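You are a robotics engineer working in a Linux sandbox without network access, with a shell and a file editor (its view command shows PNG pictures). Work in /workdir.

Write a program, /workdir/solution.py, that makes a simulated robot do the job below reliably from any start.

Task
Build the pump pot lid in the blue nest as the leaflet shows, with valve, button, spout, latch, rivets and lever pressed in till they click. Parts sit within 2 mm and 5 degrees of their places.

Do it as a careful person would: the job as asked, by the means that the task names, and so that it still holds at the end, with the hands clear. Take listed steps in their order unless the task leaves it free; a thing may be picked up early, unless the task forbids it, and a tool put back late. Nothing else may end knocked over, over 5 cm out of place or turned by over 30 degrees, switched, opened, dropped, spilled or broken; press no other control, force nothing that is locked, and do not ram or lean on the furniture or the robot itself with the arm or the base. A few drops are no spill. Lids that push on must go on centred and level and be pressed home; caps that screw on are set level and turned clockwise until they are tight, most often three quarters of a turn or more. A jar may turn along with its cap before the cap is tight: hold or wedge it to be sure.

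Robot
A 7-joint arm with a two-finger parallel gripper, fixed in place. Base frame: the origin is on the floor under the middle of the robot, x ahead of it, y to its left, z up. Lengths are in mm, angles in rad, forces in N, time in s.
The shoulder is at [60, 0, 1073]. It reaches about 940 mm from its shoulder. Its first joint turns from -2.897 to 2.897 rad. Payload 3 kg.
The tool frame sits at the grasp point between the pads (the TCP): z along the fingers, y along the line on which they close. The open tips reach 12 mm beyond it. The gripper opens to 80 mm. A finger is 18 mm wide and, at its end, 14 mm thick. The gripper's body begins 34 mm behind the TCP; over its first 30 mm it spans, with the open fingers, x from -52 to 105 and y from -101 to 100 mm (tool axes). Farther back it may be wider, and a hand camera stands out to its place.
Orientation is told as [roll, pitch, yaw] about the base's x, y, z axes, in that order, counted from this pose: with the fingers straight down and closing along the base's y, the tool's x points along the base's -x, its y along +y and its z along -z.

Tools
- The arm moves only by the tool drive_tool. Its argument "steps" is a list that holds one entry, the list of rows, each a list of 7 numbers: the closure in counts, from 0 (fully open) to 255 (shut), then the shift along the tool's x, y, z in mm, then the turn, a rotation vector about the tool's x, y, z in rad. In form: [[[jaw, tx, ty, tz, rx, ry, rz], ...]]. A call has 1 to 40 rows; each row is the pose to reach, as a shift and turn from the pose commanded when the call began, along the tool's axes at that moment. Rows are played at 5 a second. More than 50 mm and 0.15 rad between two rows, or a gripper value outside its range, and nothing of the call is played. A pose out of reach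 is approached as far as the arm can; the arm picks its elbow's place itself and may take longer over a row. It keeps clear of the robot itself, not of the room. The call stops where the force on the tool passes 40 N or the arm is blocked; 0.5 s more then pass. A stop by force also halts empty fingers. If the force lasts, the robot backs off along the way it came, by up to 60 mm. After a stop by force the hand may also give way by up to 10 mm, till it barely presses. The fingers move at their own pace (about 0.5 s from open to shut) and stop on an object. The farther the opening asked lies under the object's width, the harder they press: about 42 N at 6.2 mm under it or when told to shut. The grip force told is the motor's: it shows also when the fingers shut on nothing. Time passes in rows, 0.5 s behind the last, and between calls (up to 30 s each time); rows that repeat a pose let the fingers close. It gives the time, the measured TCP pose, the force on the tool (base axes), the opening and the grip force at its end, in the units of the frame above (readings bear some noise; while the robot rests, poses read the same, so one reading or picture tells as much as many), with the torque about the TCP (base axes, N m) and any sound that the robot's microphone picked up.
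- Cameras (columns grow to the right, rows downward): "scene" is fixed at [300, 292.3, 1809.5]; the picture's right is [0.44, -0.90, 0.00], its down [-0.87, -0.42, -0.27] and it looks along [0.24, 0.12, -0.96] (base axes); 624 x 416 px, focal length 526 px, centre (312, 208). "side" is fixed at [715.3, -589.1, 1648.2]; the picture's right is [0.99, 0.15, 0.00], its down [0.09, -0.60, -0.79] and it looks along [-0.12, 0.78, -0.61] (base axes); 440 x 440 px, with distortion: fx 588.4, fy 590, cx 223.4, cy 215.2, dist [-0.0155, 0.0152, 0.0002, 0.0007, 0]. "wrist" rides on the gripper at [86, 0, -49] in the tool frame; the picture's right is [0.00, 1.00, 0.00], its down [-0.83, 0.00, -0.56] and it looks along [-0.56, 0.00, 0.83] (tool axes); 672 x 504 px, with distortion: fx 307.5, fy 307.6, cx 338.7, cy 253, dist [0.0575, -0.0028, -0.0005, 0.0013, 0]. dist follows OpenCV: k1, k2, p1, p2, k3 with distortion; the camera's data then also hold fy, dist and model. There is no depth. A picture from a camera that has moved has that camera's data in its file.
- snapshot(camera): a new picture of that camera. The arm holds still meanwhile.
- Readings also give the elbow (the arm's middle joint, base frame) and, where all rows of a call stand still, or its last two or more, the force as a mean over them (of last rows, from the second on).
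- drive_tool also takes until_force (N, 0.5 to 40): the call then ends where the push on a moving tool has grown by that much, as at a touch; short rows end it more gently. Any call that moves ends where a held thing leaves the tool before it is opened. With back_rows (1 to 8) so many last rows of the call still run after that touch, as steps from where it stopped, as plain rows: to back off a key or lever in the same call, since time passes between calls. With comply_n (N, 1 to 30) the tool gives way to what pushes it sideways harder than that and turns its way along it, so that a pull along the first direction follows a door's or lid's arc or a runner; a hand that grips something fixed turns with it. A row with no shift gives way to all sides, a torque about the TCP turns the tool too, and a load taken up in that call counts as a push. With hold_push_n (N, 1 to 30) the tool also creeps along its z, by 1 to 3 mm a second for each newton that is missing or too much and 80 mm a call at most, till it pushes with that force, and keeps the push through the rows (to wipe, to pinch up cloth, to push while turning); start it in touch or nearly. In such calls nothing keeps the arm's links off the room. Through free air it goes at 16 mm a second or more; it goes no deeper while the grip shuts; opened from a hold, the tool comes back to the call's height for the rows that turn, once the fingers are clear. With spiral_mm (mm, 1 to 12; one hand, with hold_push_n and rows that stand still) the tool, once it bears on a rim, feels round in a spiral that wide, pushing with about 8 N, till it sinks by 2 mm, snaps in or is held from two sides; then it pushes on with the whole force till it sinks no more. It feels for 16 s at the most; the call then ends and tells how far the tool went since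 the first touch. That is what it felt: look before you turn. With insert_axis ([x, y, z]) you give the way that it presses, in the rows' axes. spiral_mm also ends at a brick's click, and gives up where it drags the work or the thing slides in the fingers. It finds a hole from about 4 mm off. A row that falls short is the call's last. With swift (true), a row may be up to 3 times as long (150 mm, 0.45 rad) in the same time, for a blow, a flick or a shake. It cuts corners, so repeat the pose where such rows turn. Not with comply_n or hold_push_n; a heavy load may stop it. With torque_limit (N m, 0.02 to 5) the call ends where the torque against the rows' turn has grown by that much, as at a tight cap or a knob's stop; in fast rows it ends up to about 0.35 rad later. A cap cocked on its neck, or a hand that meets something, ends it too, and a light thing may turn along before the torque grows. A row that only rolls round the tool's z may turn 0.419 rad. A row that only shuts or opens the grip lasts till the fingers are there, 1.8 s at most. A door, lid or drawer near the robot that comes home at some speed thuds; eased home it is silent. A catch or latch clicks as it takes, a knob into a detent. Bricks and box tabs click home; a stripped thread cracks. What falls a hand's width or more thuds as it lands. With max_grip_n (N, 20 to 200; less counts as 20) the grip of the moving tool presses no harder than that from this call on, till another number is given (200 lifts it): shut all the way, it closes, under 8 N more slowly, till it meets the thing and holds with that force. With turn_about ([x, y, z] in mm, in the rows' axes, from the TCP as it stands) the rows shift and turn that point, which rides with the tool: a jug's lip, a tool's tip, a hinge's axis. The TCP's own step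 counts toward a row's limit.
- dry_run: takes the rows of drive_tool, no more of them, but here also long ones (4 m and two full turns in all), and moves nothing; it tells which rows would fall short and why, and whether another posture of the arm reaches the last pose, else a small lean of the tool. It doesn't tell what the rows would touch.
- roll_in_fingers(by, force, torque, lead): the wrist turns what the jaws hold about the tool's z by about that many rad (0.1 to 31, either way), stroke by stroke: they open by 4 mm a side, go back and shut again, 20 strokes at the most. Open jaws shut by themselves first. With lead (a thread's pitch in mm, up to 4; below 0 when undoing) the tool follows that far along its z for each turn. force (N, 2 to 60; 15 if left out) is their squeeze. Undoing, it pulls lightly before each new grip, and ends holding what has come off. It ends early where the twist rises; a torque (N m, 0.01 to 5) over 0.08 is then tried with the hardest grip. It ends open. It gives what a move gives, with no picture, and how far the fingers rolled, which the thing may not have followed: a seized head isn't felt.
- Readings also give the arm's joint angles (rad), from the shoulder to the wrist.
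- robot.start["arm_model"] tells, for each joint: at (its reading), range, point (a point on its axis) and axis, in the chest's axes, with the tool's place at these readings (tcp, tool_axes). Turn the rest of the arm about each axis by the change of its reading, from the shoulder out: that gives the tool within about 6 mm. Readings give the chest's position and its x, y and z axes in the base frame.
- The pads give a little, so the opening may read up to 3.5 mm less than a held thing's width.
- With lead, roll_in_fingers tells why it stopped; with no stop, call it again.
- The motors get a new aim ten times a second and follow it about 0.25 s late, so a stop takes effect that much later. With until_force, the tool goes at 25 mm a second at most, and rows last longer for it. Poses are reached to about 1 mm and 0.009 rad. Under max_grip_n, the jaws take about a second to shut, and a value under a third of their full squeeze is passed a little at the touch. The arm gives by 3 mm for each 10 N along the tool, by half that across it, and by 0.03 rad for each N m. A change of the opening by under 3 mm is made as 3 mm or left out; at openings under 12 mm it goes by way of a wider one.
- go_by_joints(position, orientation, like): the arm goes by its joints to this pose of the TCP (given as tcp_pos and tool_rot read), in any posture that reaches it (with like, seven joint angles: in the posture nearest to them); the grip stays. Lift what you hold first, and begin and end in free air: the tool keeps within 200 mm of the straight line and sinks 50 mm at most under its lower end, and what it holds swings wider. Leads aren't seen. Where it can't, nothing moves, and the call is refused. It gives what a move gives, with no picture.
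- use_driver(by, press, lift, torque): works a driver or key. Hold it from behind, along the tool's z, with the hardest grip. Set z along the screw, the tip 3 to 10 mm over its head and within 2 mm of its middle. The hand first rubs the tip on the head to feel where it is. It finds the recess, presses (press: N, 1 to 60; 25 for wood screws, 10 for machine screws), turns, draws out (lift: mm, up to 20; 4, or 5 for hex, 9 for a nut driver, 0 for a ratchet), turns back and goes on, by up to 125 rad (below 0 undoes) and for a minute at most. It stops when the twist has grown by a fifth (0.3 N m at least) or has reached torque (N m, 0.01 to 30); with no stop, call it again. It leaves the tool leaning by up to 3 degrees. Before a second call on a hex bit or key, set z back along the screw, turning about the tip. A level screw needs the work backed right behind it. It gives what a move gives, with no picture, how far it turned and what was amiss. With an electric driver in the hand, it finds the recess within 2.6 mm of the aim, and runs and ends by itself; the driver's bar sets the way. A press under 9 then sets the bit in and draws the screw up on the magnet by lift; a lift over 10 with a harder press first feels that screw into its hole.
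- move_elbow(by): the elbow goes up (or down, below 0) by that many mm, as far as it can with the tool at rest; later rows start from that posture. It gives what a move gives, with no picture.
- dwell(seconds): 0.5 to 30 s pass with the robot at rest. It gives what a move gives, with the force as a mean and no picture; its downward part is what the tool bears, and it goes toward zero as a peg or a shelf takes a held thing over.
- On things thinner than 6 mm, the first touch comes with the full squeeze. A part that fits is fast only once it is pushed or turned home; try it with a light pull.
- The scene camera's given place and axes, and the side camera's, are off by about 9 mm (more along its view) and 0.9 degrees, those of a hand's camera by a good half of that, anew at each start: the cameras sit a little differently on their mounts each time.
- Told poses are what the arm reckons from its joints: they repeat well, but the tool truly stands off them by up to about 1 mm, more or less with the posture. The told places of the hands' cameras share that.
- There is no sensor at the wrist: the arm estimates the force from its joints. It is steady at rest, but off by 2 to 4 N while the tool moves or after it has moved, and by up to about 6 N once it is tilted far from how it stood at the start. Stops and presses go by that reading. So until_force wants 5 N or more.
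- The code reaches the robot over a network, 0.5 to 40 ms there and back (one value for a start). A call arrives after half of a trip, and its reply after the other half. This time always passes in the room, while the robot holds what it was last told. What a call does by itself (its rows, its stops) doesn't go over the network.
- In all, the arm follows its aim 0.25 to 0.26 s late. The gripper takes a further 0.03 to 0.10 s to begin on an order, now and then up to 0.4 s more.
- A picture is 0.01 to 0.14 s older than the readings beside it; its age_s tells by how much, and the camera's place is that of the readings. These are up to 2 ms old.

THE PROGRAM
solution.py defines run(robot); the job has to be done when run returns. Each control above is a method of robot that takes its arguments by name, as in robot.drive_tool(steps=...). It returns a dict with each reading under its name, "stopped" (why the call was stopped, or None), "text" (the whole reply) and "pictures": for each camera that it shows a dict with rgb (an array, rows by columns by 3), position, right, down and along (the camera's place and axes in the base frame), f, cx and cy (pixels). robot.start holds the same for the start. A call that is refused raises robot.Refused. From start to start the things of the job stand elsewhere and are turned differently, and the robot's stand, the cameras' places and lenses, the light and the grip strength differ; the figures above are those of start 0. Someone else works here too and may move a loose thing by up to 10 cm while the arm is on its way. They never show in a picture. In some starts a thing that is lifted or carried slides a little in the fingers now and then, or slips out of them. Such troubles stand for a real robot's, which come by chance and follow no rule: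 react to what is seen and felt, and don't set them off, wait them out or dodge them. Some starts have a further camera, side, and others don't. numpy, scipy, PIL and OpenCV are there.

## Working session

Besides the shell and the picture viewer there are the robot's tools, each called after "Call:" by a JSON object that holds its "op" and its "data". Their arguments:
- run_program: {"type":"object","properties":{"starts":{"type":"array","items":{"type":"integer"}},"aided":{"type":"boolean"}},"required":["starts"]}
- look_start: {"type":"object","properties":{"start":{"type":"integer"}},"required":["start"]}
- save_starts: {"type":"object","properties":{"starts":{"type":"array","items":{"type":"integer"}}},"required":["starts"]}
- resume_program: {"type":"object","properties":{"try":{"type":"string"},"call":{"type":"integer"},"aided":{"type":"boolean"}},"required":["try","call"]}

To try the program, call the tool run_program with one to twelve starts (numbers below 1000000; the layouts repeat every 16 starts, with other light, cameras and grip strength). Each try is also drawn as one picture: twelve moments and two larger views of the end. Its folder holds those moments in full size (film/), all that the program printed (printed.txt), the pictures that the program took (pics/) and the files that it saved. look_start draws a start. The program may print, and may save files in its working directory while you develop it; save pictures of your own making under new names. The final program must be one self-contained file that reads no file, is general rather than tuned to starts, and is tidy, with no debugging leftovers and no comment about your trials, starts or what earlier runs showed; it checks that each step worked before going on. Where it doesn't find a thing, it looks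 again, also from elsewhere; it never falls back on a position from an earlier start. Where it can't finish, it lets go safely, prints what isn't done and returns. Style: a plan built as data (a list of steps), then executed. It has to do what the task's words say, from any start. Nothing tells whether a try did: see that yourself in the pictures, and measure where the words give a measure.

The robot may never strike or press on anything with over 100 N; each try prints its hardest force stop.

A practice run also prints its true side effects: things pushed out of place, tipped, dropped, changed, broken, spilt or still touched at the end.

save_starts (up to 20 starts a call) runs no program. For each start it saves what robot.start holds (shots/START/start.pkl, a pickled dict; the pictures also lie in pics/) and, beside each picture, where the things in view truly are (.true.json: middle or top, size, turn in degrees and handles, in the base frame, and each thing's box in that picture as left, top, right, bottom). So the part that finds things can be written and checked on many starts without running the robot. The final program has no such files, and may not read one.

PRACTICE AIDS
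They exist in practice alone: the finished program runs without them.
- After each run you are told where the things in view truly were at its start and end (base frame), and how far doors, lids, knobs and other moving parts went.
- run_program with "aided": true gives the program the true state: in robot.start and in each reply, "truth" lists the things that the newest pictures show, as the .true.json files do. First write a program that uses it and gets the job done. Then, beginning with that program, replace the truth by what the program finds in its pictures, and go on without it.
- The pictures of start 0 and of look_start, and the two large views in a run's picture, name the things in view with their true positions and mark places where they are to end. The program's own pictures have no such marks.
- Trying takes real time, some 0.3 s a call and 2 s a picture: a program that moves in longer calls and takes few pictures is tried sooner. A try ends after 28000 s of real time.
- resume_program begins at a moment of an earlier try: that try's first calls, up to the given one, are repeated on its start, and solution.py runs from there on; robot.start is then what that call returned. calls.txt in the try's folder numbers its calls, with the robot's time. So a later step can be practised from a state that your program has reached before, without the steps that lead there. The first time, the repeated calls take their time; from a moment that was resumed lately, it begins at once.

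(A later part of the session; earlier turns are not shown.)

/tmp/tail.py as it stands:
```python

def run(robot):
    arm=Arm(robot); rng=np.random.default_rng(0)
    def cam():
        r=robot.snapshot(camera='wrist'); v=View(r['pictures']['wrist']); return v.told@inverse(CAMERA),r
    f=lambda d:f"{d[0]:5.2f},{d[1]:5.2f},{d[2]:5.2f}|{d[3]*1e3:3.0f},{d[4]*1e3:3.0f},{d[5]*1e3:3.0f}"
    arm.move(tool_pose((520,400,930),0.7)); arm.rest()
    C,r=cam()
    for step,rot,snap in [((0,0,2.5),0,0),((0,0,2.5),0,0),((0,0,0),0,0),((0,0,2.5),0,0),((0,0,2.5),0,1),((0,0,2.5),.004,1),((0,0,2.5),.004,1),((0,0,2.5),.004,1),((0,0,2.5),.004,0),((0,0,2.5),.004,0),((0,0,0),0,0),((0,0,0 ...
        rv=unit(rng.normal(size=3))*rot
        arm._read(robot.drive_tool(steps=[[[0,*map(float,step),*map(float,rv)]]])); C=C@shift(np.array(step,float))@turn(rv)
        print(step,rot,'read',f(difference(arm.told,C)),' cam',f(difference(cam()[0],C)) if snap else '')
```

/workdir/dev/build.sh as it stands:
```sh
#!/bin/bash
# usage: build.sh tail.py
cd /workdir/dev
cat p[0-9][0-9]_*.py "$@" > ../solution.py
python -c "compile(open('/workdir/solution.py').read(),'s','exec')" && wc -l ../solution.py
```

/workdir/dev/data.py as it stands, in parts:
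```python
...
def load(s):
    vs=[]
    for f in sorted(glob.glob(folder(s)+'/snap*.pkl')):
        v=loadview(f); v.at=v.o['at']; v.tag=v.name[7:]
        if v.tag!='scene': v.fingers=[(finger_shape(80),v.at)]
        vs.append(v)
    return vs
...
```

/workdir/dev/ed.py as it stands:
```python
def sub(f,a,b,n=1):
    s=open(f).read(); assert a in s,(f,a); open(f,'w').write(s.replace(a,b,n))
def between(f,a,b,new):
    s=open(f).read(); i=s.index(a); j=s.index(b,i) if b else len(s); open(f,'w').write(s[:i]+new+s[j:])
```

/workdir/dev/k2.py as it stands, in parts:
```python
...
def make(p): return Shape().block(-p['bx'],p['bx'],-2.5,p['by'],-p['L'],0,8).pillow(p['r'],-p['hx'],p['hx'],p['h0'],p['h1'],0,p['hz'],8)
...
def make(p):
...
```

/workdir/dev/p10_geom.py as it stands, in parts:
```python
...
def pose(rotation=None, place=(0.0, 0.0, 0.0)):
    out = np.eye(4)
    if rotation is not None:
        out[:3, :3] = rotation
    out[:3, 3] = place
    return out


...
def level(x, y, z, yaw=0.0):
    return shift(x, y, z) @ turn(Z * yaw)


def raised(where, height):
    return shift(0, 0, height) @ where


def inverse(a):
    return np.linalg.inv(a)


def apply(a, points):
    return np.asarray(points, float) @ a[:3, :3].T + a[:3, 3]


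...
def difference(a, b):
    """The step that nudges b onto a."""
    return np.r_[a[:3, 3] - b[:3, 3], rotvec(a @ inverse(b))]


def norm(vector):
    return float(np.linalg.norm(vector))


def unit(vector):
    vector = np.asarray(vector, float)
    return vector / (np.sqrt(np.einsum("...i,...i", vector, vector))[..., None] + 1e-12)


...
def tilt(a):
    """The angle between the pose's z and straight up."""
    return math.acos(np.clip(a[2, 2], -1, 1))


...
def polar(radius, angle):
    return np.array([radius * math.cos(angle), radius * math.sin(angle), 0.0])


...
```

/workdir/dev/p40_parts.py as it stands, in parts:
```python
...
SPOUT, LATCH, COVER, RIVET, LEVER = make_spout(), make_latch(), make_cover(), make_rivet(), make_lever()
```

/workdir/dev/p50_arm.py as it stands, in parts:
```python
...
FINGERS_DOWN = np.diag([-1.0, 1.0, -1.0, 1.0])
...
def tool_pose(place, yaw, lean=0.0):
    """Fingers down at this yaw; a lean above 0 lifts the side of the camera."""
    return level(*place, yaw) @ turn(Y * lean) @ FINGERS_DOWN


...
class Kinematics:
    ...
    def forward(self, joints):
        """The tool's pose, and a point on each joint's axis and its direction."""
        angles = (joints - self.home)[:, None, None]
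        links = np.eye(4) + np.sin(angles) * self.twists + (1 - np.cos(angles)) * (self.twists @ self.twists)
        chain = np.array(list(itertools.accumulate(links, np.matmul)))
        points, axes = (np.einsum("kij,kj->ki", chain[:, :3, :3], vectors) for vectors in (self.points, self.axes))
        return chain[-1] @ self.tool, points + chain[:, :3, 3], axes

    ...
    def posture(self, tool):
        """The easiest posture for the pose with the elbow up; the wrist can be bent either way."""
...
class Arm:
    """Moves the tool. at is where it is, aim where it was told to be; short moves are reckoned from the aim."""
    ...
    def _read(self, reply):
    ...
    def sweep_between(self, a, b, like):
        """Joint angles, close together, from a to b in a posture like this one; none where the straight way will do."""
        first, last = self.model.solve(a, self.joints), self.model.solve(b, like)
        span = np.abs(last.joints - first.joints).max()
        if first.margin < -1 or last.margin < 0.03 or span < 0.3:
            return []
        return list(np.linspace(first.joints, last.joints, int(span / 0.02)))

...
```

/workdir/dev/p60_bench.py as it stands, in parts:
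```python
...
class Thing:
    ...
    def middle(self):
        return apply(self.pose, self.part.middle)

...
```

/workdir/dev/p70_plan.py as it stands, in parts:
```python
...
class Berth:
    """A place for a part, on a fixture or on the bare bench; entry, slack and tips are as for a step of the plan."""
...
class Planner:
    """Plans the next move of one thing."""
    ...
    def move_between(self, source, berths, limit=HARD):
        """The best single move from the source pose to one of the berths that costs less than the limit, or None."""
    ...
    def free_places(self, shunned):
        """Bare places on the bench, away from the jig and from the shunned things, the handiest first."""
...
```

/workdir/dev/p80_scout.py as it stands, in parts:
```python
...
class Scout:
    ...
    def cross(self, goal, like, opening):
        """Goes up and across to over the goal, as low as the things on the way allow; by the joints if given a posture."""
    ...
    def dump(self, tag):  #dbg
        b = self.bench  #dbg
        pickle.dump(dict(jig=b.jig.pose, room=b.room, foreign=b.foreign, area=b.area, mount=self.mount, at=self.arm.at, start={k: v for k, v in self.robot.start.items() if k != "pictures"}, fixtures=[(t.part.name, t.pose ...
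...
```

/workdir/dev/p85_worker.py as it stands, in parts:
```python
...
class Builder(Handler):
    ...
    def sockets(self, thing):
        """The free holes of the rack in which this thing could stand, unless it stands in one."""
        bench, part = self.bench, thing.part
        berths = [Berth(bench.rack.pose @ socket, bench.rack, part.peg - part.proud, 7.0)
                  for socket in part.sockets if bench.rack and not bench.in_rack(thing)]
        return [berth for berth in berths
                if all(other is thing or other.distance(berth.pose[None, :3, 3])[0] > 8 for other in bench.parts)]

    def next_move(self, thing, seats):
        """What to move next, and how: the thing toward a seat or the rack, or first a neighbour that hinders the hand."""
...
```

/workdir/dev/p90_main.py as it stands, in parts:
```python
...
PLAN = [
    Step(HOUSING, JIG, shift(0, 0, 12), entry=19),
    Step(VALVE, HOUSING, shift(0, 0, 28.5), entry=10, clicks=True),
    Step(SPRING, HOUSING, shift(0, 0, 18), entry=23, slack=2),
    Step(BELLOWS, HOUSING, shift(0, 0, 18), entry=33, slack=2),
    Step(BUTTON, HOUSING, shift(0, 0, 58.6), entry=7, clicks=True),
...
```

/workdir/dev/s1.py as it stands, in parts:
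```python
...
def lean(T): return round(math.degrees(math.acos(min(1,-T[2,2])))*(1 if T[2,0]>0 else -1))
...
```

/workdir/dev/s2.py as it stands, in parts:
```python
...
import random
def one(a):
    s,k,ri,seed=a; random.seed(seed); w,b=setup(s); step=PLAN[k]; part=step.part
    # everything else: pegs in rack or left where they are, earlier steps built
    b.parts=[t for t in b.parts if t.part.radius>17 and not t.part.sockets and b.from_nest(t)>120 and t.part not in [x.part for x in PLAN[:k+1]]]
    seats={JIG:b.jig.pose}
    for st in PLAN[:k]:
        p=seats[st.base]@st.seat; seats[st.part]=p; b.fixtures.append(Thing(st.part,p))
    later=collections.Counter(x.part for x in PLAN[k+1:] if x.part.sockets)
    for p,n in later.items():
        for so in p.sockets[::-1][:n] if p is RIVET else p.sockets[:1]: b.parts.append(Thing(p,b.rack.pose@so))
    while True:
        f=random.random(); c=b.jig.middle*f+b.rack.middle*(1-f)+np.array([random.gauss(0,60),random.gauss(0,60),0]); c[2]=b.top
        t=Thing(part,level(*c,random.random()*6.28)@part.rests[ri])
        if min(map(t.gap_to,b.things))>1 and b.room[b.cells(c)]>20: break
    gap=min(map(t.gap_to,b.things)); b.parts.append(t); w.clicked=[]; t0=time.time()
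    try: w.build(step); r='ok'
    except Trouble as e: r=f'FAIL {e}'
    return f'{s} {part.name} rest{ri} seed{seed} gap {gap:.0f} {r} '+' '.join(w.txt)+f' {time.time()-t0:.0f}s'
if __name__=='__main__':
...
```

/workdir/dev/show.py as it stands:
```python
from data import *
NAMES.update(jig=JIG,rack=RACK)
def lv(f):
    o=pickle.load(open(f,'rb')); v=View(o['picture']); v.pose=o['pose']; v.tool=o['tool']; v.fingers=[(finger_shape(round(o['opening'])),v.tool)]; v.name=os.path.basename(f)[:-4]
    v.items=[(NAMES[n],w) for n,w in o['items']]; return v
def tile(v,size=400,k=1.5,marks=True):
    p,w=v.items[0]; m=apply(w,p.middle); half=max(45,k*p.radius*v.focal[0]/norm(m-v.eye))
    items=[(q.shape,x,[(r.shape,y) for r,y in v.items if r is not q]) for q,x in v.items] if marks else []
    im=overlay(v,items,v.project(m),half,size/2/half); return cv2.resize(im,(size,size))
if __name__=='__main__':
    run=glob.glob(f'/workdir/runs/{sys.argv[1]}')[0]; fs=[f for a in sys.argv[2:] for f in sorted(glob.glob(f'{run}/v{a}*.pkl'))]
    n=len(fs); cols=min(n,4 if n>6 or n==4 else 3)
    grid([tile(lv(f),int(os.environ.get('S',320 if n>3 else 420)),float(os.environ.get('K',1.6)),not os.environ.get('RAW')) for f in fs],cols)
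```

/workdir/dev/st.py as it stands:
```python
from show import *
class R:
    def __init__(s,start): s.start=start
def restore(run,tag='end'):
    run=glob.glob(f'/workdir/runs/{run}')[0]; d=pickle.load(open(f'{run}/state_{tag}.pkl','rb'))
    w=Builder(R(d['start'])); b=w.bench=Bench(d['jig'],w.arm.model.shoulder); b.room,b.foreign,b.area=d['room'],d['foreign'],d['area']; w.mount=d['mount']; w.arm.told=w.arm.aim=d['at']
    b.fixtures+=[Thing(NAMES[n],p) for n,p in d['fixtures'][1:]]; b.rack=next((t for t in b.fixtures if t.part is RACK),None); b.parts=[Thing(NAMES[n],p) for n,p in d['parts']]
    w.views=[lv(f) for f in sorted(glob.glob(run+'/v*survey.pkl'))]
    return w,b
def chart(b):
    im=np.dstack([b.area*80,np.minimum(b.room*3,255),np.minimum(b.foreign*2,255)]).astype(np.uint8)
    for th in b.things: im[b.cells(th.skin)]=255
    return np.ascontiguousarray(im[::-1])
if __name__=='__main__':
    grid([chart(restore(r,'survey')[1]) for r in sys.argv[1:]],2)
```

```bash
cd /workdir/runs; cat /tmp/s2.txt; tail -22 017_start5/say.txt | cut -c1-170; grep -H "GONE\|REFUSED\|SETBACK" 017_*/say.txt | cut -c1-200; grep -H "reach\|stopped" 017_start[15]/log.txt | cut -c1-250
```

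```text
4 valve rest0 seed9325 gap 47 ok valA0.8 valR2.7(45,-45) 8s
2 valve rest1 seed4179 gap 23 ok valA0.2 valA4.4 valR2.8(45,-45) 27s
3 spring rest0 seed8117 gap 33 ok  1s
14 spring rest1 seed7737 gap 39 ok sprA0.0 spr:3.5(45,-45)s2 4s
12 bellows rest0 seed3439 gap 13 ok  5s
3 bellows rest1 seed7993 gap 13 ok bel:2.4(45,-45)s2 1s
0 button rest0 seed6386 gap 24 ok  0s
13 button rest1 seed9952 gap 17 ok butA0.3 but:1.8(45,-45) 1s
0 button rest2 seed7297 gap 14 ok butA2.9 but:1.9(45,-45) 4s
8 latch rest0 seed3748 gap 14 ok latA8.7 latR2.9(45,-45) 4s
3 latch rest1 seed5200 gap 14 ok latA0.1 latR2.5(45,-45) 3s
0 latch rest2 seed365 gap 31 ok latA0.4 latR3.0(45,-45) 3s
0 latch rest3 seed8870 gap 3 ok latA1.9 latR3.0(50,-40) 3s
0 latch rest4 seed6245 gap 11 ok latA0.9 latA3.3 latR2.5(45,-45) 23s
6 spout rest0 seed6915 gap 3 FAIL there is no way to take the spout spoA1.1 262s
0 spout rest1 seed8644 gap 2 ok spoA1.4 spoR2.8(45,-45) 8s
7 spout rest2 seed7174 gap 24 FAIL there is no way to take the spout spoA1.0 152s
15 spout rest3 seed9058 gap 3 ok spoA0.5 spoR2.6(45,-45) 13s
7 rivet rest0 seed5663 gap 20 ok rivA2.6 rivR3.5(45,-45) 38s
7 rivet rest1 seed3584 gap 2 FAIL there is no way to take the rivet rivA0.3 199s
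14 lever rest0 seed4747 gap 27 FAIL there is no way to take the lever  30s
0 lever rest1 seed6818 gap 49 ok lev:3.7(25,-65) 0s
3 lever rest2 seed3045 gap 31 FAIL there is no way to take the lever levA0.1 47s
9 valve rest0 seed1980 gap 18 ok valA0.1 valR2.8(45,-45) 22s
10 valve rest1 seed8205 gap 64 ok belA0.0 valA4.8 valR3.7(-30,60) 77s
13 spring rest0 seed8318 gap 22 ok  3s
6 spring rest1 seed4970 gap 2 ok sprA1.7 spr:3.2(50,-40)s2 12s
9 bellows rest0 seed9626 gap 27 ok  22s
15 bellows rest1 seed8278 gap 18 ok bel:3.3(35,-55)s2 3s
12 button rest0 seed9650 gap 25 ok  1s
1 button rest1 seed7868 gap 15 FAIL there is no way to take the button  10s
7 button rest2 seed6623 gap 1 ok butA3.2 but:1.9(50,-40) 16s
13 latch rest0 seed2834 gap 2 ok latA1.6 latR2.7(45,-45) 7s
11 latch rest1 seed8991 gap 30 ok latA0.2 latR3.2(45,-45) 14s
11 latch rest2 seed1416 gap 92 ok latA0.8 latR3.0(50,-40) 15s
14 latch rest3 seed8330 gap 18 ok latA0.4 latR3.0(50,-40) 16s
3 latch rest4 seed2682 gap 33 ok latA0.2 latA4.4 latR2.5(45,-45) 52s
12 spout rest0 seed6070 gap 20 FAIL there is no way to take the spout spoA1.1 301s
15 spout rest1 seed484 gap 7 ok spoA1.3 spoR2.7(-25,65) 23s
15 spout rest2 seed712 gap 20 FAIL there is no way to take the spout spoA0.8 91s
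9 spout rest3 seed9718 gap 11 ok spoA1.5 spoR2.8(45,-45) 22s
12 rivet rest0 seed2791 gap 35 ok rivA0.5 rivR3.4(45,-45) 31s
5 rivet rest1 seed8228 gap 49 FAIL there is no way to take the rivet  129s
7 lever rest0 seed201 gap 19 ok levA0.2 levR2.8(-25,65) 9s
6 lever rest1 seed8841 gap 18 FAIL there is no way to take the lever  14s
7 lever rest2 seed6626 gap 9 FAIL there is no way to take the lever levA1.1 26s
 load 99 0.68 [1.2 0.8 0.2] [.02 -.09 -.00] err [0.4 -1.2 .10]
 base 0.82 [0.3 0.2 .03 -.00 .00 .00]
 load 100 0.69 [-.03 -.10 0.3] [.00 -.00 -.00] err [0.2 -1.0 -0.4]
 base 0.80 [0.5 0.2 .09 -.00 .00 .00]
 down [0.4 .14 0.6] [.00 -0.5 5.0] []
   pushing 8.48 -1.44 [-6.2 -6.8 20.6] ['heard: snap']
 pressed 0.42
 SEATED spout 101 0.64 base 0.71 [-.13 -0.4 4.9] tilt 0.29 yaw 0.35 err [-0.2 -1.1 4.7]
inspect cover 103 [0.75] [-0.2 -0.4 -0.4] err [-.00 -0.9 -.10]
 move cover 0.09 w 58.80 lean 1 0 short 0.00 HOUSING
 hover 105 0.72 [.06 -0.4 0.3]
 grip 58.40 58.80 [0.2 -.11 .15]
 load 106 0.65 [.06 0.3 0.2] [-.00 -.01 -.01] err [-0.5 -1.2 -0.2]
 base 0.73 [0.4 0.4 -.02 .00 -.00 .00]
 down [-.02 -.07 0.3] [2.6 1.1 4.3] []
 SEATED cover 107 0.75 base 0.69 [1.2 1.3 0.2] tilt 0.72 yaw -0.72 err [.10 -0.6 0.5]
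inspect rivet 109 [0.81] [0.3 0.5 -0.2] err [.10 -0.2 .00]
SETBACK there is no way to take the rivet
inspect rivet 111 [0.65, 0.69] [.12 -0.3 0.3] err [0.2 -0.5 0.3]
SETBACK there is no way to take the rivet
inspect rivet 113 [0.72] [-.15 0.3 -.08] err [.00 -0.2 0.2]
SETBACK there is no way to take the rivet
017_start1/say.txt:REFUSED it found no way there; nothing moved
017_start1/say.txt:REFUSED it found no way there; nothing moved
017_start1/say.txt:REFUSED it found no way there; nothing moved
017_start1/say.txt:REFUSED it found no way there; nothing moved
017_start11/say.txt:REFUSED it found no way there; nothing moved
017_start14/say.txt:REFUSED it found no way there; nothing moved
017_start14/say.txt:REFUSED it found no way there; nothing moved
017_start14/say.txt:REFUSED it found no way there; nothing moved
017_start3/say.txt:REFUSED it found no way there; nothing moved
017_start3/say.txt:REFUSED it found no way there; nothing moved
017_start5/say.txt:SETBACK there is no way to take the rivet
017_start5/say.txt:SETBACK there is no way to take the rivet
017_start5/say.txt:SETBACK there is no way to take the rivet
017_start1/log.txt:132.2 [305.7 506.9 778.5] [1.3, -0.1, 1.0] 11.8 [1.12, 0.55, -0.0, 2.17, -0.27, 0.37, -1.78] ['stopped in row 2: touch']
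017_start1/log.txt:359.4 [450.6 427.5 830.1] [5.4, 1.3, -0.1] 11.5 [-0.22, 1.0, 0.83, 2.4, -0.43, -0.57, -3.66] ['out of reach, approached as far as the arm can: row 4 (row 4: joint 6, 7 at its end (1 is at the shoulder); short by 2.0 mm and 0.052 ra
017_start1/log.txt:373.2 [304.4 507.9 770.7] [4.4, 0.7, 3.2] 11.3 [1.09, 0.6, 0.12, 2.1, 1.85, 0.13, -2.22] ['stopped in row 10: touch']
017_start1/log.txt:515.6 [520.1 364.9 794.6] [4.2, -0.7, 2.2] 11.6 [-0.33, 1.13, 0.65, 2.14, -1.13, -0.52, -3.44] ['the tool went since the first touch: [1.5, 1.9, -8.9]', 'stopped in row 2: it sank and bears again, or is held from two sides']
017_start1/log.txt:606.4 [475.4 395.7 833.5] [1.6, -1.1, 2.1] 11.5 [-0.22, 0.84, 0.93, 1.96, 2.84, -0.06, 2.09] ['out of reach, approached as far as the arm can: row 3 (row 3: joint 5, 7 at its end (1 is at the shoulder); short by 11.0 mm and 0.14 ra
017_start1/log.txt:607.5 [476.5 394.  856.1] [3.8, -0.8, 2.2] 11.5 [-0.27, 0.82, 0.99, 1.97, 2.84, -0.1, 2.09] ['out of reach, approached as far as the arm can: row 2 (row 2: joint 5, 7 at its end (1 is at the shoulder); short by 25.0 mm and 0.017 ra
017_start1/log.txt:698.8 [405.8 701.4 851.7] [7.0, -0.8, 2.2] 0.0 [1.15, 0.9, -0.03, 1.35, -0.13, 0.67, -2.6] ['stopped: the held thing left the tool']
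017_start1/log.txt:727.6 [384.6 619.6 815.8] [1.1, -1.4, 1.0] 2.4 [1.07, 0.79, 0.02, 1.57, -0.03, 0.78, -0.73] ['stopped in row 10: touch']
017_start1/log.txt:874.3 [434.2 631.9 836.5] [0.7, -0.3, 3.3] 49.3 [1.0, 0.86, 0.06, 1.38, -0.05, 0.9, -1.3] ['stopped in row 5: touch']
017_start1/log.txt:1004.1 [671.6 504.7 804.3] [0.9, 1.2, 0.5] 0.0 [0.72, 1.08, -0.02, 1.1, -0.11, 0.83, 0.75] ['stopped in row 1: the held thing left the tool']
017_start1/log.txt:1063.5 [435.5 633.3 842.4] [1.7, -0.8, 1.4] 58.4 [1.01, 0.94, -0.01, 1.21, 0.18, 1.11, -2.25] ['stopped in row 12: touch']
017_start1/log.txt:1105.4 [465.7 430.2 796.5] [1.7, -2.3, 3.1] 11.5 [0.72, 0.58, 0.09, 2.01, -0.07, 0.59, -2.57] ['stopped in row 1: touch']
017_start1/log.txt:1168.3 [404.8 663.3 841.2] [0.6, -0.9, 3.1] 11.6 [1.06, 0.9, 0.02, 1.29, 0.06, 0.94, -1.32] ['stopped in row 7: touch']
017_start5/log.txt:126.7 [660.4 188.7 813.7] [1.5, 1.0, 3.3] 32.0 [0.03, 1.21, 0.03, 0.98, 0.77, 1.89, 0.69] ['stopped in row 6: touch']
017_start5/log.txt:133.2 [661.5 188.  795.4] [-0.3, 3.1, 1.6] 32.0 [0.02, 1.27, 0.04, 0.92, 0.76, 1.89, 0.69] ['the tool went since the first touch: [1.1, -0.5, -18.4]', 'stopped in row 2: it sank and bears again, or is held from two sides']
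017_start5/log.txt:313.9 [455.4 330.3 822.1] [1.4, 0.6, 1.2] 0.0 [0.71, 0.39, 0.03, 2.25, -0.44, 0.64, -1.47] ['stopped: the held thing left the tool']
017_start5/log.txt:605.7 [313.6 733.  878.4] [7.9, -1.3, 2.5] 32.0 [1.23, 0.91, 0.0, 1.19, 0.02, 0.96, -0.39] ['stopped: the held thing left the tool']
```

```bash
cd /workdir/dev; export OMP_NUM_THREADS=1; grep -n -B2 -A6 "605.7" ../runs/017_start5/log.txt | cut -c1-150; grep -n -B5 -A3 "held up" ../runs/017_start5/say.txt | cut -c1-150; for s in 1 11 14 3; do grep -B4 REFUSED ../runs/017_start$s/say.txt | grep "move\|inspect\|REF" | cut -c1-100; done; sed -n '/^35[0-9]\./p;/^60[0-9]\./p;/^59[0-9]\./p' ../runs/017_start1/log.txt | cut -c1-130
```

```text
315-603.3 [255.  766.1 817. ] [1.3, 1.2, -0.1] 55.2 [1.31, 1.08, 0.02, 1.05, 0.0, 0.93, -0.15] []
316-604.4 [255.  766.1 876.5] [0.0, 1.1, -1.5] 55.2 [1.31, 0.98, 0.02, 1.08, -0.0, 1.01, -0.14] []
317:605.7 [313.6 733.  878.4] [7.9, -1.3, 2.5] 32.0 [1.23, 0.91, 0.0, 1.19, 0.02, 0.96, -0.39] ['stopped: the held thing left the tool']
318-607.5 [315.  733.2 878.7] [1.1, -0.6, 1.2] 62.4 [1.23, 0.92, 0.01, 1.18, 0.02, 0.97, -0.39] []
319-609.4 [307.3 735.2 912.6] [0.6, 0.3, -0.9] 62.4 [1.23, 0.87, 0.01, 1.18, 0.02, 1.02, -0.38] []
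320-611.7 [270.1 735.5 865.2] [2.9, 1.9, -0.3] 62.4 [1.4, 0.95, 0.01, 1.2, -0.71, 1.08, -1.26] []
321-612.4 [270.  735.6 865.3] [2.9, 1.9, -0.4] 62.4 [1.4, 0.95, 0.01, 1.2, -0.7, 1.08, -1.26] []
322-614.3 [330.  729.4 873.1] [0.2, 0.2, 0.8] 62.4 [1.2, 1.0, 0.02, 1.03, -0.02, 1.12, -1.81] []
323-615.0 [330.2 729.5 873.9] [1.4, 0.7, 0.8] 62.4 [1.2, 1.0, 0.02, 1.03, -0.02, 1.12, -1.81] []
90- SEATED spring 72 0.68 base 0.73 [-0.3 .12 -0.2] tilt 1.85 yaw 0.00 err [-0.7 -0.3 -0.2]
91-inspect bellows 74 [0.83] [0.3 -1.0 0.2] err [0.3 -0.8 .00]
92- move bellows 0.61 w 56 lean -5 -5 short 0.04 HOUSING
93- hover 76 0.83 [.02 -0.2 .09]
94- grip 55.20 56 [0.5 -0.2 .02]
95:TROUBLE the hand was held up on its way
96-inspect bellows 77 [0.04, 0.8] [-23.3 15.1 -0.2] err [0.6 -1.1 -0.3]
97- move bellows 0.57 w 56 lean 5 5 short 0.04 HOUSING
98- hover 79 0.82 [0.3 .14 .05]
inspect rivet 40 [0.8] [-1.3 -0.8 -0.2] err [-1.2 -.10 0.9]
 move rivet 4.18 w 13 lean -30 60 short 7.00 RACK
REFUSED it found no way there; nothing moved
inspect rivet 53 [0.81] [-1.6 -0.4 -0.4] err [-1.5 -0.7 0.7]
 move rivet 4.50 w 13 lean -30 60 short 7.00 RACK
REFUSED it found no way there; nothing moved
inspect rivet 64 [0.83] [-1.8 0.2 -.00] err [-0.5 0.4 1.1]
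 move rivet 3.60 w 13 lean 45 -45 short 6.64 RACK
REFUSED it found no way there; nothing moved
REFUSED it found no way there; nothing moved
inspect latch 20 [0.86] [0.2 -0.2 0.4] err [-1.1 -.10 0.2]
 move latch 3.31 w 24 lean 45 -45 short 0.00 RACK
REFUSED it found no way there; nothing moved
inspect latch 23 [0.84] [0.7 .10 .06] err [-0.7 -1.0 0.5]
 move latch 3.20 w 24 lean 45 -45 short 0.00 RACK
REFUSED it found no way there; nothing moved
inspect rivet 33 [0.84] [-0.5 2.2 -0.2] err [.00 -1.0 0.8]
 move rivet 3.53 w 13 lean 45 -45 short 6.64 RACK
REFUSED it found no way there; nothing moved
inspect bellows 84 [0.96] [.08 -0.2 0.5] err [.00 -0.6 0.7]
 move bellows 1.86 w 56 lean 30 30 short 0.00 HOUSING
REFUSED it found no way there; nothing moved
inspect latch 19 [0.85] [0.6 -1.6 0.2] err [2.1 -0.9 0.4]
 move latch 2.56 w 24 lean 45 -45 short 0.00 RACK
REFUSED it found no way there; nothing moved
inspect rivet 33 [0.88] [-0.3 -0.6 -0.2] err [1.3 -0.5 0.5]
 move rivet 3.64 w 13 lean 45 -45 short 6.64 RACK
REFUSED it found no way there; nothing moved
351.2 [304.2 507.8 797.4] [3.1, -1.7, 1.0] 11.5 [1.18, 0.52, 0.04, 2.16, 1.74, 0.16, -2.07] []
352.1 [304.5 508.1 838.3] [2.9, 0.6, 2.2] 11.5 [1.18, 0.41, 0.04, 2.23, 1.53, 0.16, -1.86] []
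358.1 [429.6 437.9 832.4] [4.3, -0.5, 1.9] 11.5 [-0.15, 0.94, 0.84, 2.44, -0.29, -0.57, -3.34] []
359.4 [450.6 427.5 830.1] [5.4, 1.3, -0.1] 11.5 [-0.22, 1.0, 0.83, 2.4, -0.43, -0.57, -3.66] ['out of reach, approached as far as 
590.4 [567.4 243.7 830.1] [3.5, 0.6, 1.4] 19.4 [0.39, 0.43, 0.01, 2.2, 0.99, 0.53, 0.76] []
592.5 [573.2 224.4 817.4] [1.7, -0.8, 1.2] 19.4 [0.37, 0.45, 0.01, 2.24, 1.99, 0.49, 0.61] []
593.2 [573.1 224.5 817.4] [1.7, -0.8, 1.2] 19.4 [0.37, 0.45, 0.01, 2.24, 1.99, 0.49, 0.61] []
595.5 [572.6 225.2 775.2] [4.5, 0.5, 4.4] 19.4 [0.37, 0.56, 0.0, 2.19, 2.07, 0.52, 0.5] []
596.9 [573.4 225.3 767.4] [4.4, -1.3, 3.6] 19.4 [0.37, 0.58, 0.0, 2.17, 2.09, 0.53, 0.49] []
597.8 [573.4 225.5 766.9] [4.1, -0.7, 2.0] 11.5 [0.37, 0.58, 0.0, 2.17, 2.09, 0.53, 0.48] []
599.5 [573.  224.9 796.7] [2.8, -2.0, 0.7] 11.5 [0.36, 0.5, 0.01, 2.21, 2.03, 0.51, 0.54] []
600.4 [572.5 225.5 833.9] [5.2, 0.9, 2.1] 11.5 [0.36, 0.4, 0.02, 2.26, 1.95, 0.48, 0.64] []
605.1 [483.4 382.3 834.2] [4.6, 1.1, 0.6] 11.5 [-0.22, 0.79, 0.92, 2.0, 2.72, -0.04, 2.02] []
606.4 [475.4 395.7 833.5] [1.6, -1.1, 2.1] 11.5 [-0.22, 0.84, 0.93, 1.96, 2.84, -0.06, 2.09] ['out of reach, approached as far as 
607.5 [476.5 394.  856.1] [3.8, -0.8, 2.2] 11.5 [-0.27, 0.82, 0.99, 1.97, 2.84, -0.1, 2.09] ['out of reach, approached as far as t
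```

```bash
cd /workdir/runs; head -c 600 017_start1/calls.txt; echo; grep -n -i "refus" 017_start1/calls.txt | cut -c1-400; ls 017_start1 | grep -v "^v"
```

```text
1 3.9 s go_by_joints
2 6.0 s go_by_joints
3 7.0 s drive_tool
4 7.0 s snapshot
5 9.4 s go_by_joints
6 10.2 s drive_tool
7 10.2 s snapshot
8 13.2 s go_by_joints
9 13.9 s drive_tool
10 13.9 s snapshot
11 16.1 s go_by_joints
12 16.8 s drive_tool
13 16.9 s snapshot
14 18.9 s go_by_joints
15 19.7 s drive_tool
16 19.7 s snapshot
17 22.2 s go_by_joints
18 23.7 s drive_tool
19 23.7 s snapshot
20 26.4 s go_by_joints
21 28.9 s go_by_joints
22 29.6 s drive_tool
23 29.7 s snapshot
24 32.9 s go_by_joints
25 34.4 s drive_tool
26 34.5 s snapshot
27 40.8 s go_by_joints
28 42.3 s drive_tool
29 42.3 s snapshot
3
calls.txt
film
film.png
log.txt
pics
printed.txt
say.txt
solution.py
state_end.pkl
state_prepared.pkl
state_survey.pkl
```

```bash
cd /workdir/dev; export OMP_NUM_THREADS=1; cat > w4.py <<'E'
from st import *
w,b=restore('017_start1','prepared'); m=w.arm.model
for t in b.parts: print(t.part.name,t.middle.round(0),round(math.degrees(tilt(t.pose))))
v=lv(glob.glob('/workdir/runs/017_start1/v066hover.pkl')[0]); 
t=min((t for t in b.parts if t.part is RIVET),key=lambda t:norm(t.middle-(466,430,778))); t.pose=v.items[0][1]
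w.arm.told=w.arm.aim=v.tool
mover,mv=w.next_move(t,[]); print(mv.cost)
T=mv.target@mv.tool; P=m.posture(raised(T,mv.short)); print(T.round(2),P.margin,P.joints.round(2))
w.arm.joints=np.array([0.36, 0.4, 0.02, 2.26, 1.95, 0.48, 0.64]); a=m.forward(w.arm.joints)[0]
sw=w.arm.sweep_between(a,raised(T,a[2,3]-T[2,3]),P.joints)
for j in sw[::len(sw)//12]+sw[-1:]: print(j.round(2),m.forward(j)[0][:3,3].round(0),m.forward(j)[0][:3,2].round(2))
E
python w4.py; grep -n " 59[0-9]\.\| 60[0-9]\." ../runs/017_start1/calls.txt
```

```text
cover [672. 505. 765.] 0
housing [276. 816. 780.] 0
bellows [245. 589. 770.] 1
lever [522. 427. 784.] 0
valve [492. 459. 782.] 0
spring [189. 630. 766.] 0
button [373. 464. 765.] 0
spout [582. 338. 774.] 0
latch [557. 389. 785.] 0
rivet [492. 401. 778.] 3
rivet [519. 373. 778.] 4
rivet [463. 430. 778.] 3
3.4540571518350633
[[  0.4    0.82  -0.4  469.59]
 [  0.58  -0.57  -0.58 438.53]
 [ -0.71   0.    -0.71 790.81]
 [  0.     0.     0.     1.  ]] 0.4107084190250263 [ 0.85  1.07  0.    1.09 -0.08  1.76 -3.24]
[0.36 0.4  0.02 2.26 1.95 0.48 0.64] [573. 224. 834.] [ 0.36  0.61 -0.7 ]
[0.4  0.45 0.02 2.16 1.78 0.59 0.32] [587. 280. 845.] [ 0.25  0.71 -0.66]
[ 0.44  0.5   0.02  2.07  1.61  0.7  -0.  ] [587. 334. 854.] [ 0.11  0.77 -0.62]
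[ 0.48  0.55  0.02  1.97  1.44  0.81 -0.33] [577. 381. 859.] [-0.06  0.79 -0.61]
[ 0.52  0.6   0.01  1.88  1.28  0.92 -0.65] [558. 420. 861.] [-0.23  0.76 -0.61]
[ 0.56  0.65  0.01  1.78  1.11  1.03 -0.97] [536. 449. 860.] [-0.38  0.67 -0.63]
[ 0.6   0.7   0.01  1.69  0.94  1.14 -1.29] [512. 468. 855.] [-0.51  0.54 -0.67]
[ 0.64  0.75  0.01  1.59  0.77  1.25 -1.61] [490. 477. 848.] [-0.6   0.38 -0.7 ]
[ 0.68  0.8   0.01  1.49  0.6   1.36 -1.93] [473. 477. 840.] [-0.65  0.19 -0.74]
[ 0.73  0.86  0.01  1.4   0.43  1.47 -2.26] [462. 471. 833.] [-0.65 -0.01 -0.76]
[ 0.77  0.91  0.    1.3   0.27  1.58 -2.58] [458. 461. 828.] [-0.6  -0.21 -0.77]
[ 0.81  0.96  0.    1.21  0.1   1.69 -2.9 ] [461. 450. 828.] [-0.52 -0.4  -0.75]
[ 0.85  1.01  0.    1.11 -0.07  1.8  -3.22] [469. 439. 834.] [-0.41 -0.57 -0.71]
[ 0.85  1.01  0.    1.11 -0.08  1.81 -3.24] [470. 439. 834.] [-0.4  -0.58 -0.71]
369:369 590.4 s go_by_joints
370:370 592.5 s go_by_joints
371:371 593.2 s drive_tool
372:372 593.2 s snapshot
373:373 595.5 s drive_tool
374:374 596.9 s drive_tool
375:375 597.8 s drive_tool
376:376 599.5 s drive_tool
377:377 600.4 s drive_tool
378:378 605.1 s drive_tool
379:379 606.4 s drive_tool
380:380 607.5 s drive_tool
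```

```bash
cd /workdir/dev; cat > tail_j.py <<'E'


def run(robot):
    import random
    random.seed(1)
    arm = Arm(robot); m = arm.model; rows = []
    while len(rows) < 110:
        place = m.shoulder * (1, 1, 0) + polar(random.uniform(480, 640), random.uniform(0.3, 1.0)) + Z * 980
        T = tool_pose(place, random.uniform(-3.2, 3.2), random.choice((-0.8, -0.8, 0.8, 1.1, 0.0)))
        P = m.posture(T)
        if P.margin < 0.1: continue
        j0, j = arm.joints, P.joints; t0 = arm.reply["t"]
        rot = Rotation.from_matrix((T @ FINGERS_DOWN)[:3, :3]).as_euler("xyz")
        try:
            r = robot.go_by_joints(position=T[:3, 3].tolist(), orientation=rot.tolist(), like=j.tolist())
            arm._read(r); arm.aim = arm.at
            rows.append((j0, j, arm.joints, r["t"] - t0, arm.stopped, difference(arm.at, T)))
        except robot.Refused as e:
            rows.append((j0, j, None, str(e), None, None))
    pickle.dump(rows, open("rows.pkl", "wb"))
    print(sum(r[2] is None for r in rows))
E
./build.sh tail_j.py
```

```text
2100 ../solution.py
```

Call:
{"op": "run_program", "data": {"starts": [1]}}

```text
start 1: the program ran to its end; ended at 364 s after 110 calls; force stops 0; side effects: none; picture: runs/018_start1/film.png
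truly, at the start (base frame, mm): black lid housing middle [279.0, 816.0, 779.0], turned -59.0 degrees; large steel spring middle [191.0, 631.0, 766.0], turned 67.0 degrees; white pump bellows middle [247.0, 589.0, 770.0], turned -42.0 degrees; blue lid cover middle [674.0, 504.0, 764.0], turned 137.0 degrees; green air valve middle [494.0, 458.0, 781.0], turned -45.0 degrees; grey pump button middle [507.0, 582.0, 764.0], turned -148.0 degrees; chrome spout middle [486.0, 303.0, 761.0], turned -91.0 degrees; red thumb latch middle [512.0, 330.0, 757.0], turned 50.0 degrees; white push rivet middle [611.0, 289.0, 756.0], turned -45.0 degrees; white push rivet middle [503.0, 501.0, 756.0], turned -103.0 degrees; white push rivet middle [532.0, 654.0, 756.0], turned -89.0 degrees; yellow lock lever middle [524.0, 426.0, 783.0], turned -45.0 degrees
truly, at the end (base frame, mm): black lid housing middle [279.0, 816.0, 779.0], turned -59.0 degrees; large steel spring middle [191.0, 631.0, 766.0], turned 67.0 degrees; white pump bellows middle [247.0, 589.0, 770.0], turned -42.0 degrees; blue lid cover middle [674.0, 504.0, 764.0], turned 137.0 degrees; green air valve middle [494.0, 458.0, 781.0], turned -45.0 degrees; grey pump button middle [507.0, 582.0, 764.0], turned -148.0 degrees; chrome spout middle [486.0, 303.0, 761.0], turned -91.0 degrees; red thumb latch middle [512.0, 330.0, 757.0], turned 50.0 degrees; white push rivet middle [611.0, 289.0, 756.0], turned -45.0 degrees; white push rivet middle [503.0, 501.0, 756.0], turned -103.0 degrees; white push rivet middle [532.0, 654.0, 756.0], turned -89.0 degrees; yellow lock lever middle [524.0, 426.0, 783.0], turned -45.0 degrees
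0
```

```bash
cd /workdir/dev; ./build.sh; export OMP_NUM_THREADS=1; cat > k4.py <<'E'
from st import *
w,b=restore('017_start1','prepared'); m=w.arm.model
rows=pickle.load(open('/workdir/runs/018_start1/rows.pkl','rb')); out=[]
for j0,j,j1,dt,st,err in rows:
    P=np.array([m.forward(x)[0][:3,3] for x in np.linspace(j0,j,40)]); d=unit(P[-1]-P[0])
    out.append((np.abs(j-j0).max(),dt,dt-.8-1.35*np.abs(j-j0).max(),np.linalg.norm(np.cross(P-P[0],d),axis=1).max(),min(P[0,2],P[-1,2])-P[:,2].min(),np.abs(j1-j).max(),norm(err[:3])))
out=np.array(out); np.set_printoptions(precision=2)
print(out[np.argsort(-np.abs(out[:,2]))[:10]]); print(out[np.argsort(-out[:,4])[:6]]);print(out[np.argsort(-out[:,3])[:4]]); print(out[np.argsort(-out[:,5])[:6]]); print(out[:,6].max())
E
python k4.py
```

```text
2079 ../solution.py
[[ 0.64  2.4   0.74 10.07  7.54  0.01  0.41]
 [ 0.28  1.9   0.73  2.11  1.1   0.01  1.19]
 [ 1.96  4.1   0.66 31.25 27.05  0.03  0.9 ]
 [ 3.14  5.6   0.57 10.01  0.    0.08  0.74]
 [ 1.66  3.4   0.36 37.69  0.    0.03  0.37]
 [ 1.52  3.2   0.35 29.43  0.    0.05  0.3 ]
 [ 1.16  2.7   0.34 30.65  0.7   0.05  0.6 ]
 [ 0.48  1.7   0.25 26.1   0.    0.02  0.76]
 [ 1.22  2.7   0.25 32.2   0.    0.07  0.57]
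 [ 0.85  2.2   0.25 15.    9.12  0.03  0.78]]
[[  2.33   3.9   -0.05  94.35  62.38   0.02   0.67]
 [  2.64   4.2   -0.17 125.35  61.07   0.01   0.69]
 [  2.44   4.    -0.09  86.04  58.93   0.01   0.65]
 [  2.35   3.9   -0.07  74.64  57.81   0.09   0.6 ]
 [  2.23   3.8   -0.01  87.73  56.77   0.12   0.28]
 [  3.22   5.1   -0.04  88.2   55.96   0.01   0.65]]
[[  1.83   3.2   -0.08 154.44   0.03   0.02   0.54]
 [  1.82   3.2   -0.06 152.85  54.44   0.01   0.52]
 [  2.73   4.4   -0.09 131.77  51.97   0.03   0.48]
 [  2.64   4.2   -0.17 125.35  61.07   0.01   0.69]]
[[ 1.48  2.7  -0.09 23.32 19.63  0.25  0.48]
 [ 1.42  2.6  -0.12 27.44 23.24  0.24  0.51]
 [ 0.43  1.4   0.02 13.13  0.    0.17  1.26]
 [ 2.16  3.7  -0.01  5.16  0.    0.16  0.57]
 [ 1.9   3.3  -0.06 20.09 18.65  0.13  0.38]
 [ 2.23  3.8  -0.01 87.73 56.77  0.12  0.28]]
1.2635106576253197
```

```bash
cd /workdir/dev; export OMP_NUM_THREADS=1; python - <<'E'
from ed import *
sub('s2.py','''def one(a):
    s,k,ri,seed=a;''','''def make(a):
    s,k,ri,seed=a;''')
sub('s2.py','''w.clicked=[]; t0=time.time()
''','''w.clicked=[]; return w,b,t,gap
def one(a):
    s,k,ri,seed=a; w,b,t,gap=make(a); step=PLAN[k]; part=step.part; t0=time.time()
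''')
sub('s2.py',"return f'{s} {part.name} rest{ri} seed{seed} gap","return f'{a} {part.name} gap")
E
cat > w5.py <<'E'
from s2 import *
def desc(m): return m and f'{m.cost:.1f} w{m.hold.width} {[lean(x@m.tool) for x in (m.source,m.target)]} s{m.short:.0f}'
def diag(a):
    w,b,t,gap=make(a); step=PLAN[a[1]]; base=next(x for x in b.fixtures if x.part is step.base); seat=Berth(base.pose@step.seat,base,step.entry,step.slack)
    pl=Planner(b,w.arm,t); out=[f'{a} {t.part.name} at {apply(inverse(b.jig.pose),t.middle).round()} d {norm((t.middle-b.shoulder)[:2]):.0f} socket d {[round(norm((s.pose[:3,3]-b.shoulder)[:2])) for s in w.sockets(t)]}']
    out.append(f' direct seat {desc(pl.move_between(t.pose,[seat],12))} rack {desc(pl.move_between(t.pose,w.sockets(t),12)) if w.sockets(t) else None}')
    place=pl.free_places(())[0]
    for i,rest in enumerate(t.part.rests):
        ws=[level(*place,y)@rest for y in np.arange(6)*math.tau/6]
        f=lambda ms:desc(min(filter(None,ms),key=lambda m:m.cost,default=None))
        out.append(f' rest{i} first {f([pl.move_between(t.pose,[Berth(x,slack=1.5) for x in ws],12)])} seat {f([pl.move_between(x,[seat],12) for x in ws])} rack {f([pl.move_between(x,w.sockets(t),12) for x in ws]) if w.sockets(t) else None}')
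    return '\n'.join(out)
if __name__=='__main__':
    for r in Pool(2).imap(diag,eval(sys.argv[1])): print(r,flush=True)
E
time python w5.py "[(6,6,0,6915),(7,6,2,7174),(12,6,0,6070),(5,8,1,8228),(14,11,0,4747),(3,11,2,3045),(6,11,1,8841),(1,4,1,7868)]"
```

```text
(6, 6, 0, 6915) spout at [ 86. -85.  11.] d 528 socket d [552]
 direct seat None rack None
 rest0 first 1.1 w12 [-5, -5] s0 seat None rack None
 rest1 first None seat None rack 2.7 w33 [-25, 65] s6
 rest2 first None seat None rack None
 rest3 first None seat None rack 2.6 w22 [45, -45] s6
(7, 6, 2, 7174) spout at [ -15. -137.   18.] d 450 socket d [485]
 direct seat None rack None
 rest0 first None seat None rack None
 rest1 first None seat None rack 2.7 w33 [-25, 65] s6
 rest2 first 1.0 w22 [10, 10] s0 seat None rack None
 rest3 first None seat 4.6 w22 [-25, 65] s0 rack 2.8 w22 [45, -45] s6
(12, 6, 0, 6070) spout at [147. -11.  11.] d 710 socket d [662]
 direct seat None rack None
 rest0 first 1.1 w12 [-5, -5] s0 seat None rack None
 rest1 first None seat None rack 2.7 w33 [45, -45] s6
 rest2 first None seat None rack None
 rest3 first None seat 5.5 w22 [55, -35] s0 rack 2.6 w22 [45, -45] s6
(5, 8, 1, 8228) rivet at [206.   1.  12.] d 685 socket d [556]
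 direct seat None rack None
 rest0 first None seat 9.4 w13 [50, -40] s4 rack 3.5 w13 [45, -45] s7
 rest1 first 0.2 w13 [0, 0] s0 seat None rack None
(14, 11, 0, 4747) lever at [ 25. 100.   8.] d 820 socket d [641, 641, 641, 641]
 direct seat None rack None
 rest0 first None seat None rack 4.1 w29.7 [50, -40] s7
 rest1 first None seat 3.2 w29.7 [25, -65] s0 rack 4.2 w29.7 [50, -40] s7
 rest2 first None seat None rack None
(3, 11, 2, 3045) lever at [157. -12.  11.] d 614 socket d [566, 566, 566, 566]
 direct seat None rack None
 rest0 first None seat None rack 3.0 w29.7 [45, -45] s6
 rest1 first None seat 3.2 w29.7 [25, -65] s0 rack 3.2 w29.7 [45, -45] s6
 rest2 first 0.1 w29.7 [0, 0] s0 seat None rack None
(6, 11, 1, 8841) lever at [108. -99.   8.] d 515 socket d [552, 552, 552, 552]
 direct seat None rack None
 rest0 first None seat None rack 3.1 w29.7 [45, -45] s6
 rest1 first None seat 3.2 w29.7 [25, -65] s0 rack 3.2 w29.7 [45, -45] s6
 rest2 first None seat None rack None
(1, 4, 1, 7868) button at [ -36. -135.   25.] d 617 socket d []
 direct seat None rack None
 rest0 first None seat 0.0 w50 [0, 0] s0 rack None
 rest1 first None seat 1.8 w50 [45, -45] s0 rack None
 rest2 first None seat None rack None
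real	0m35.991s
user	0m58.044s
sys	0m6.117s
```

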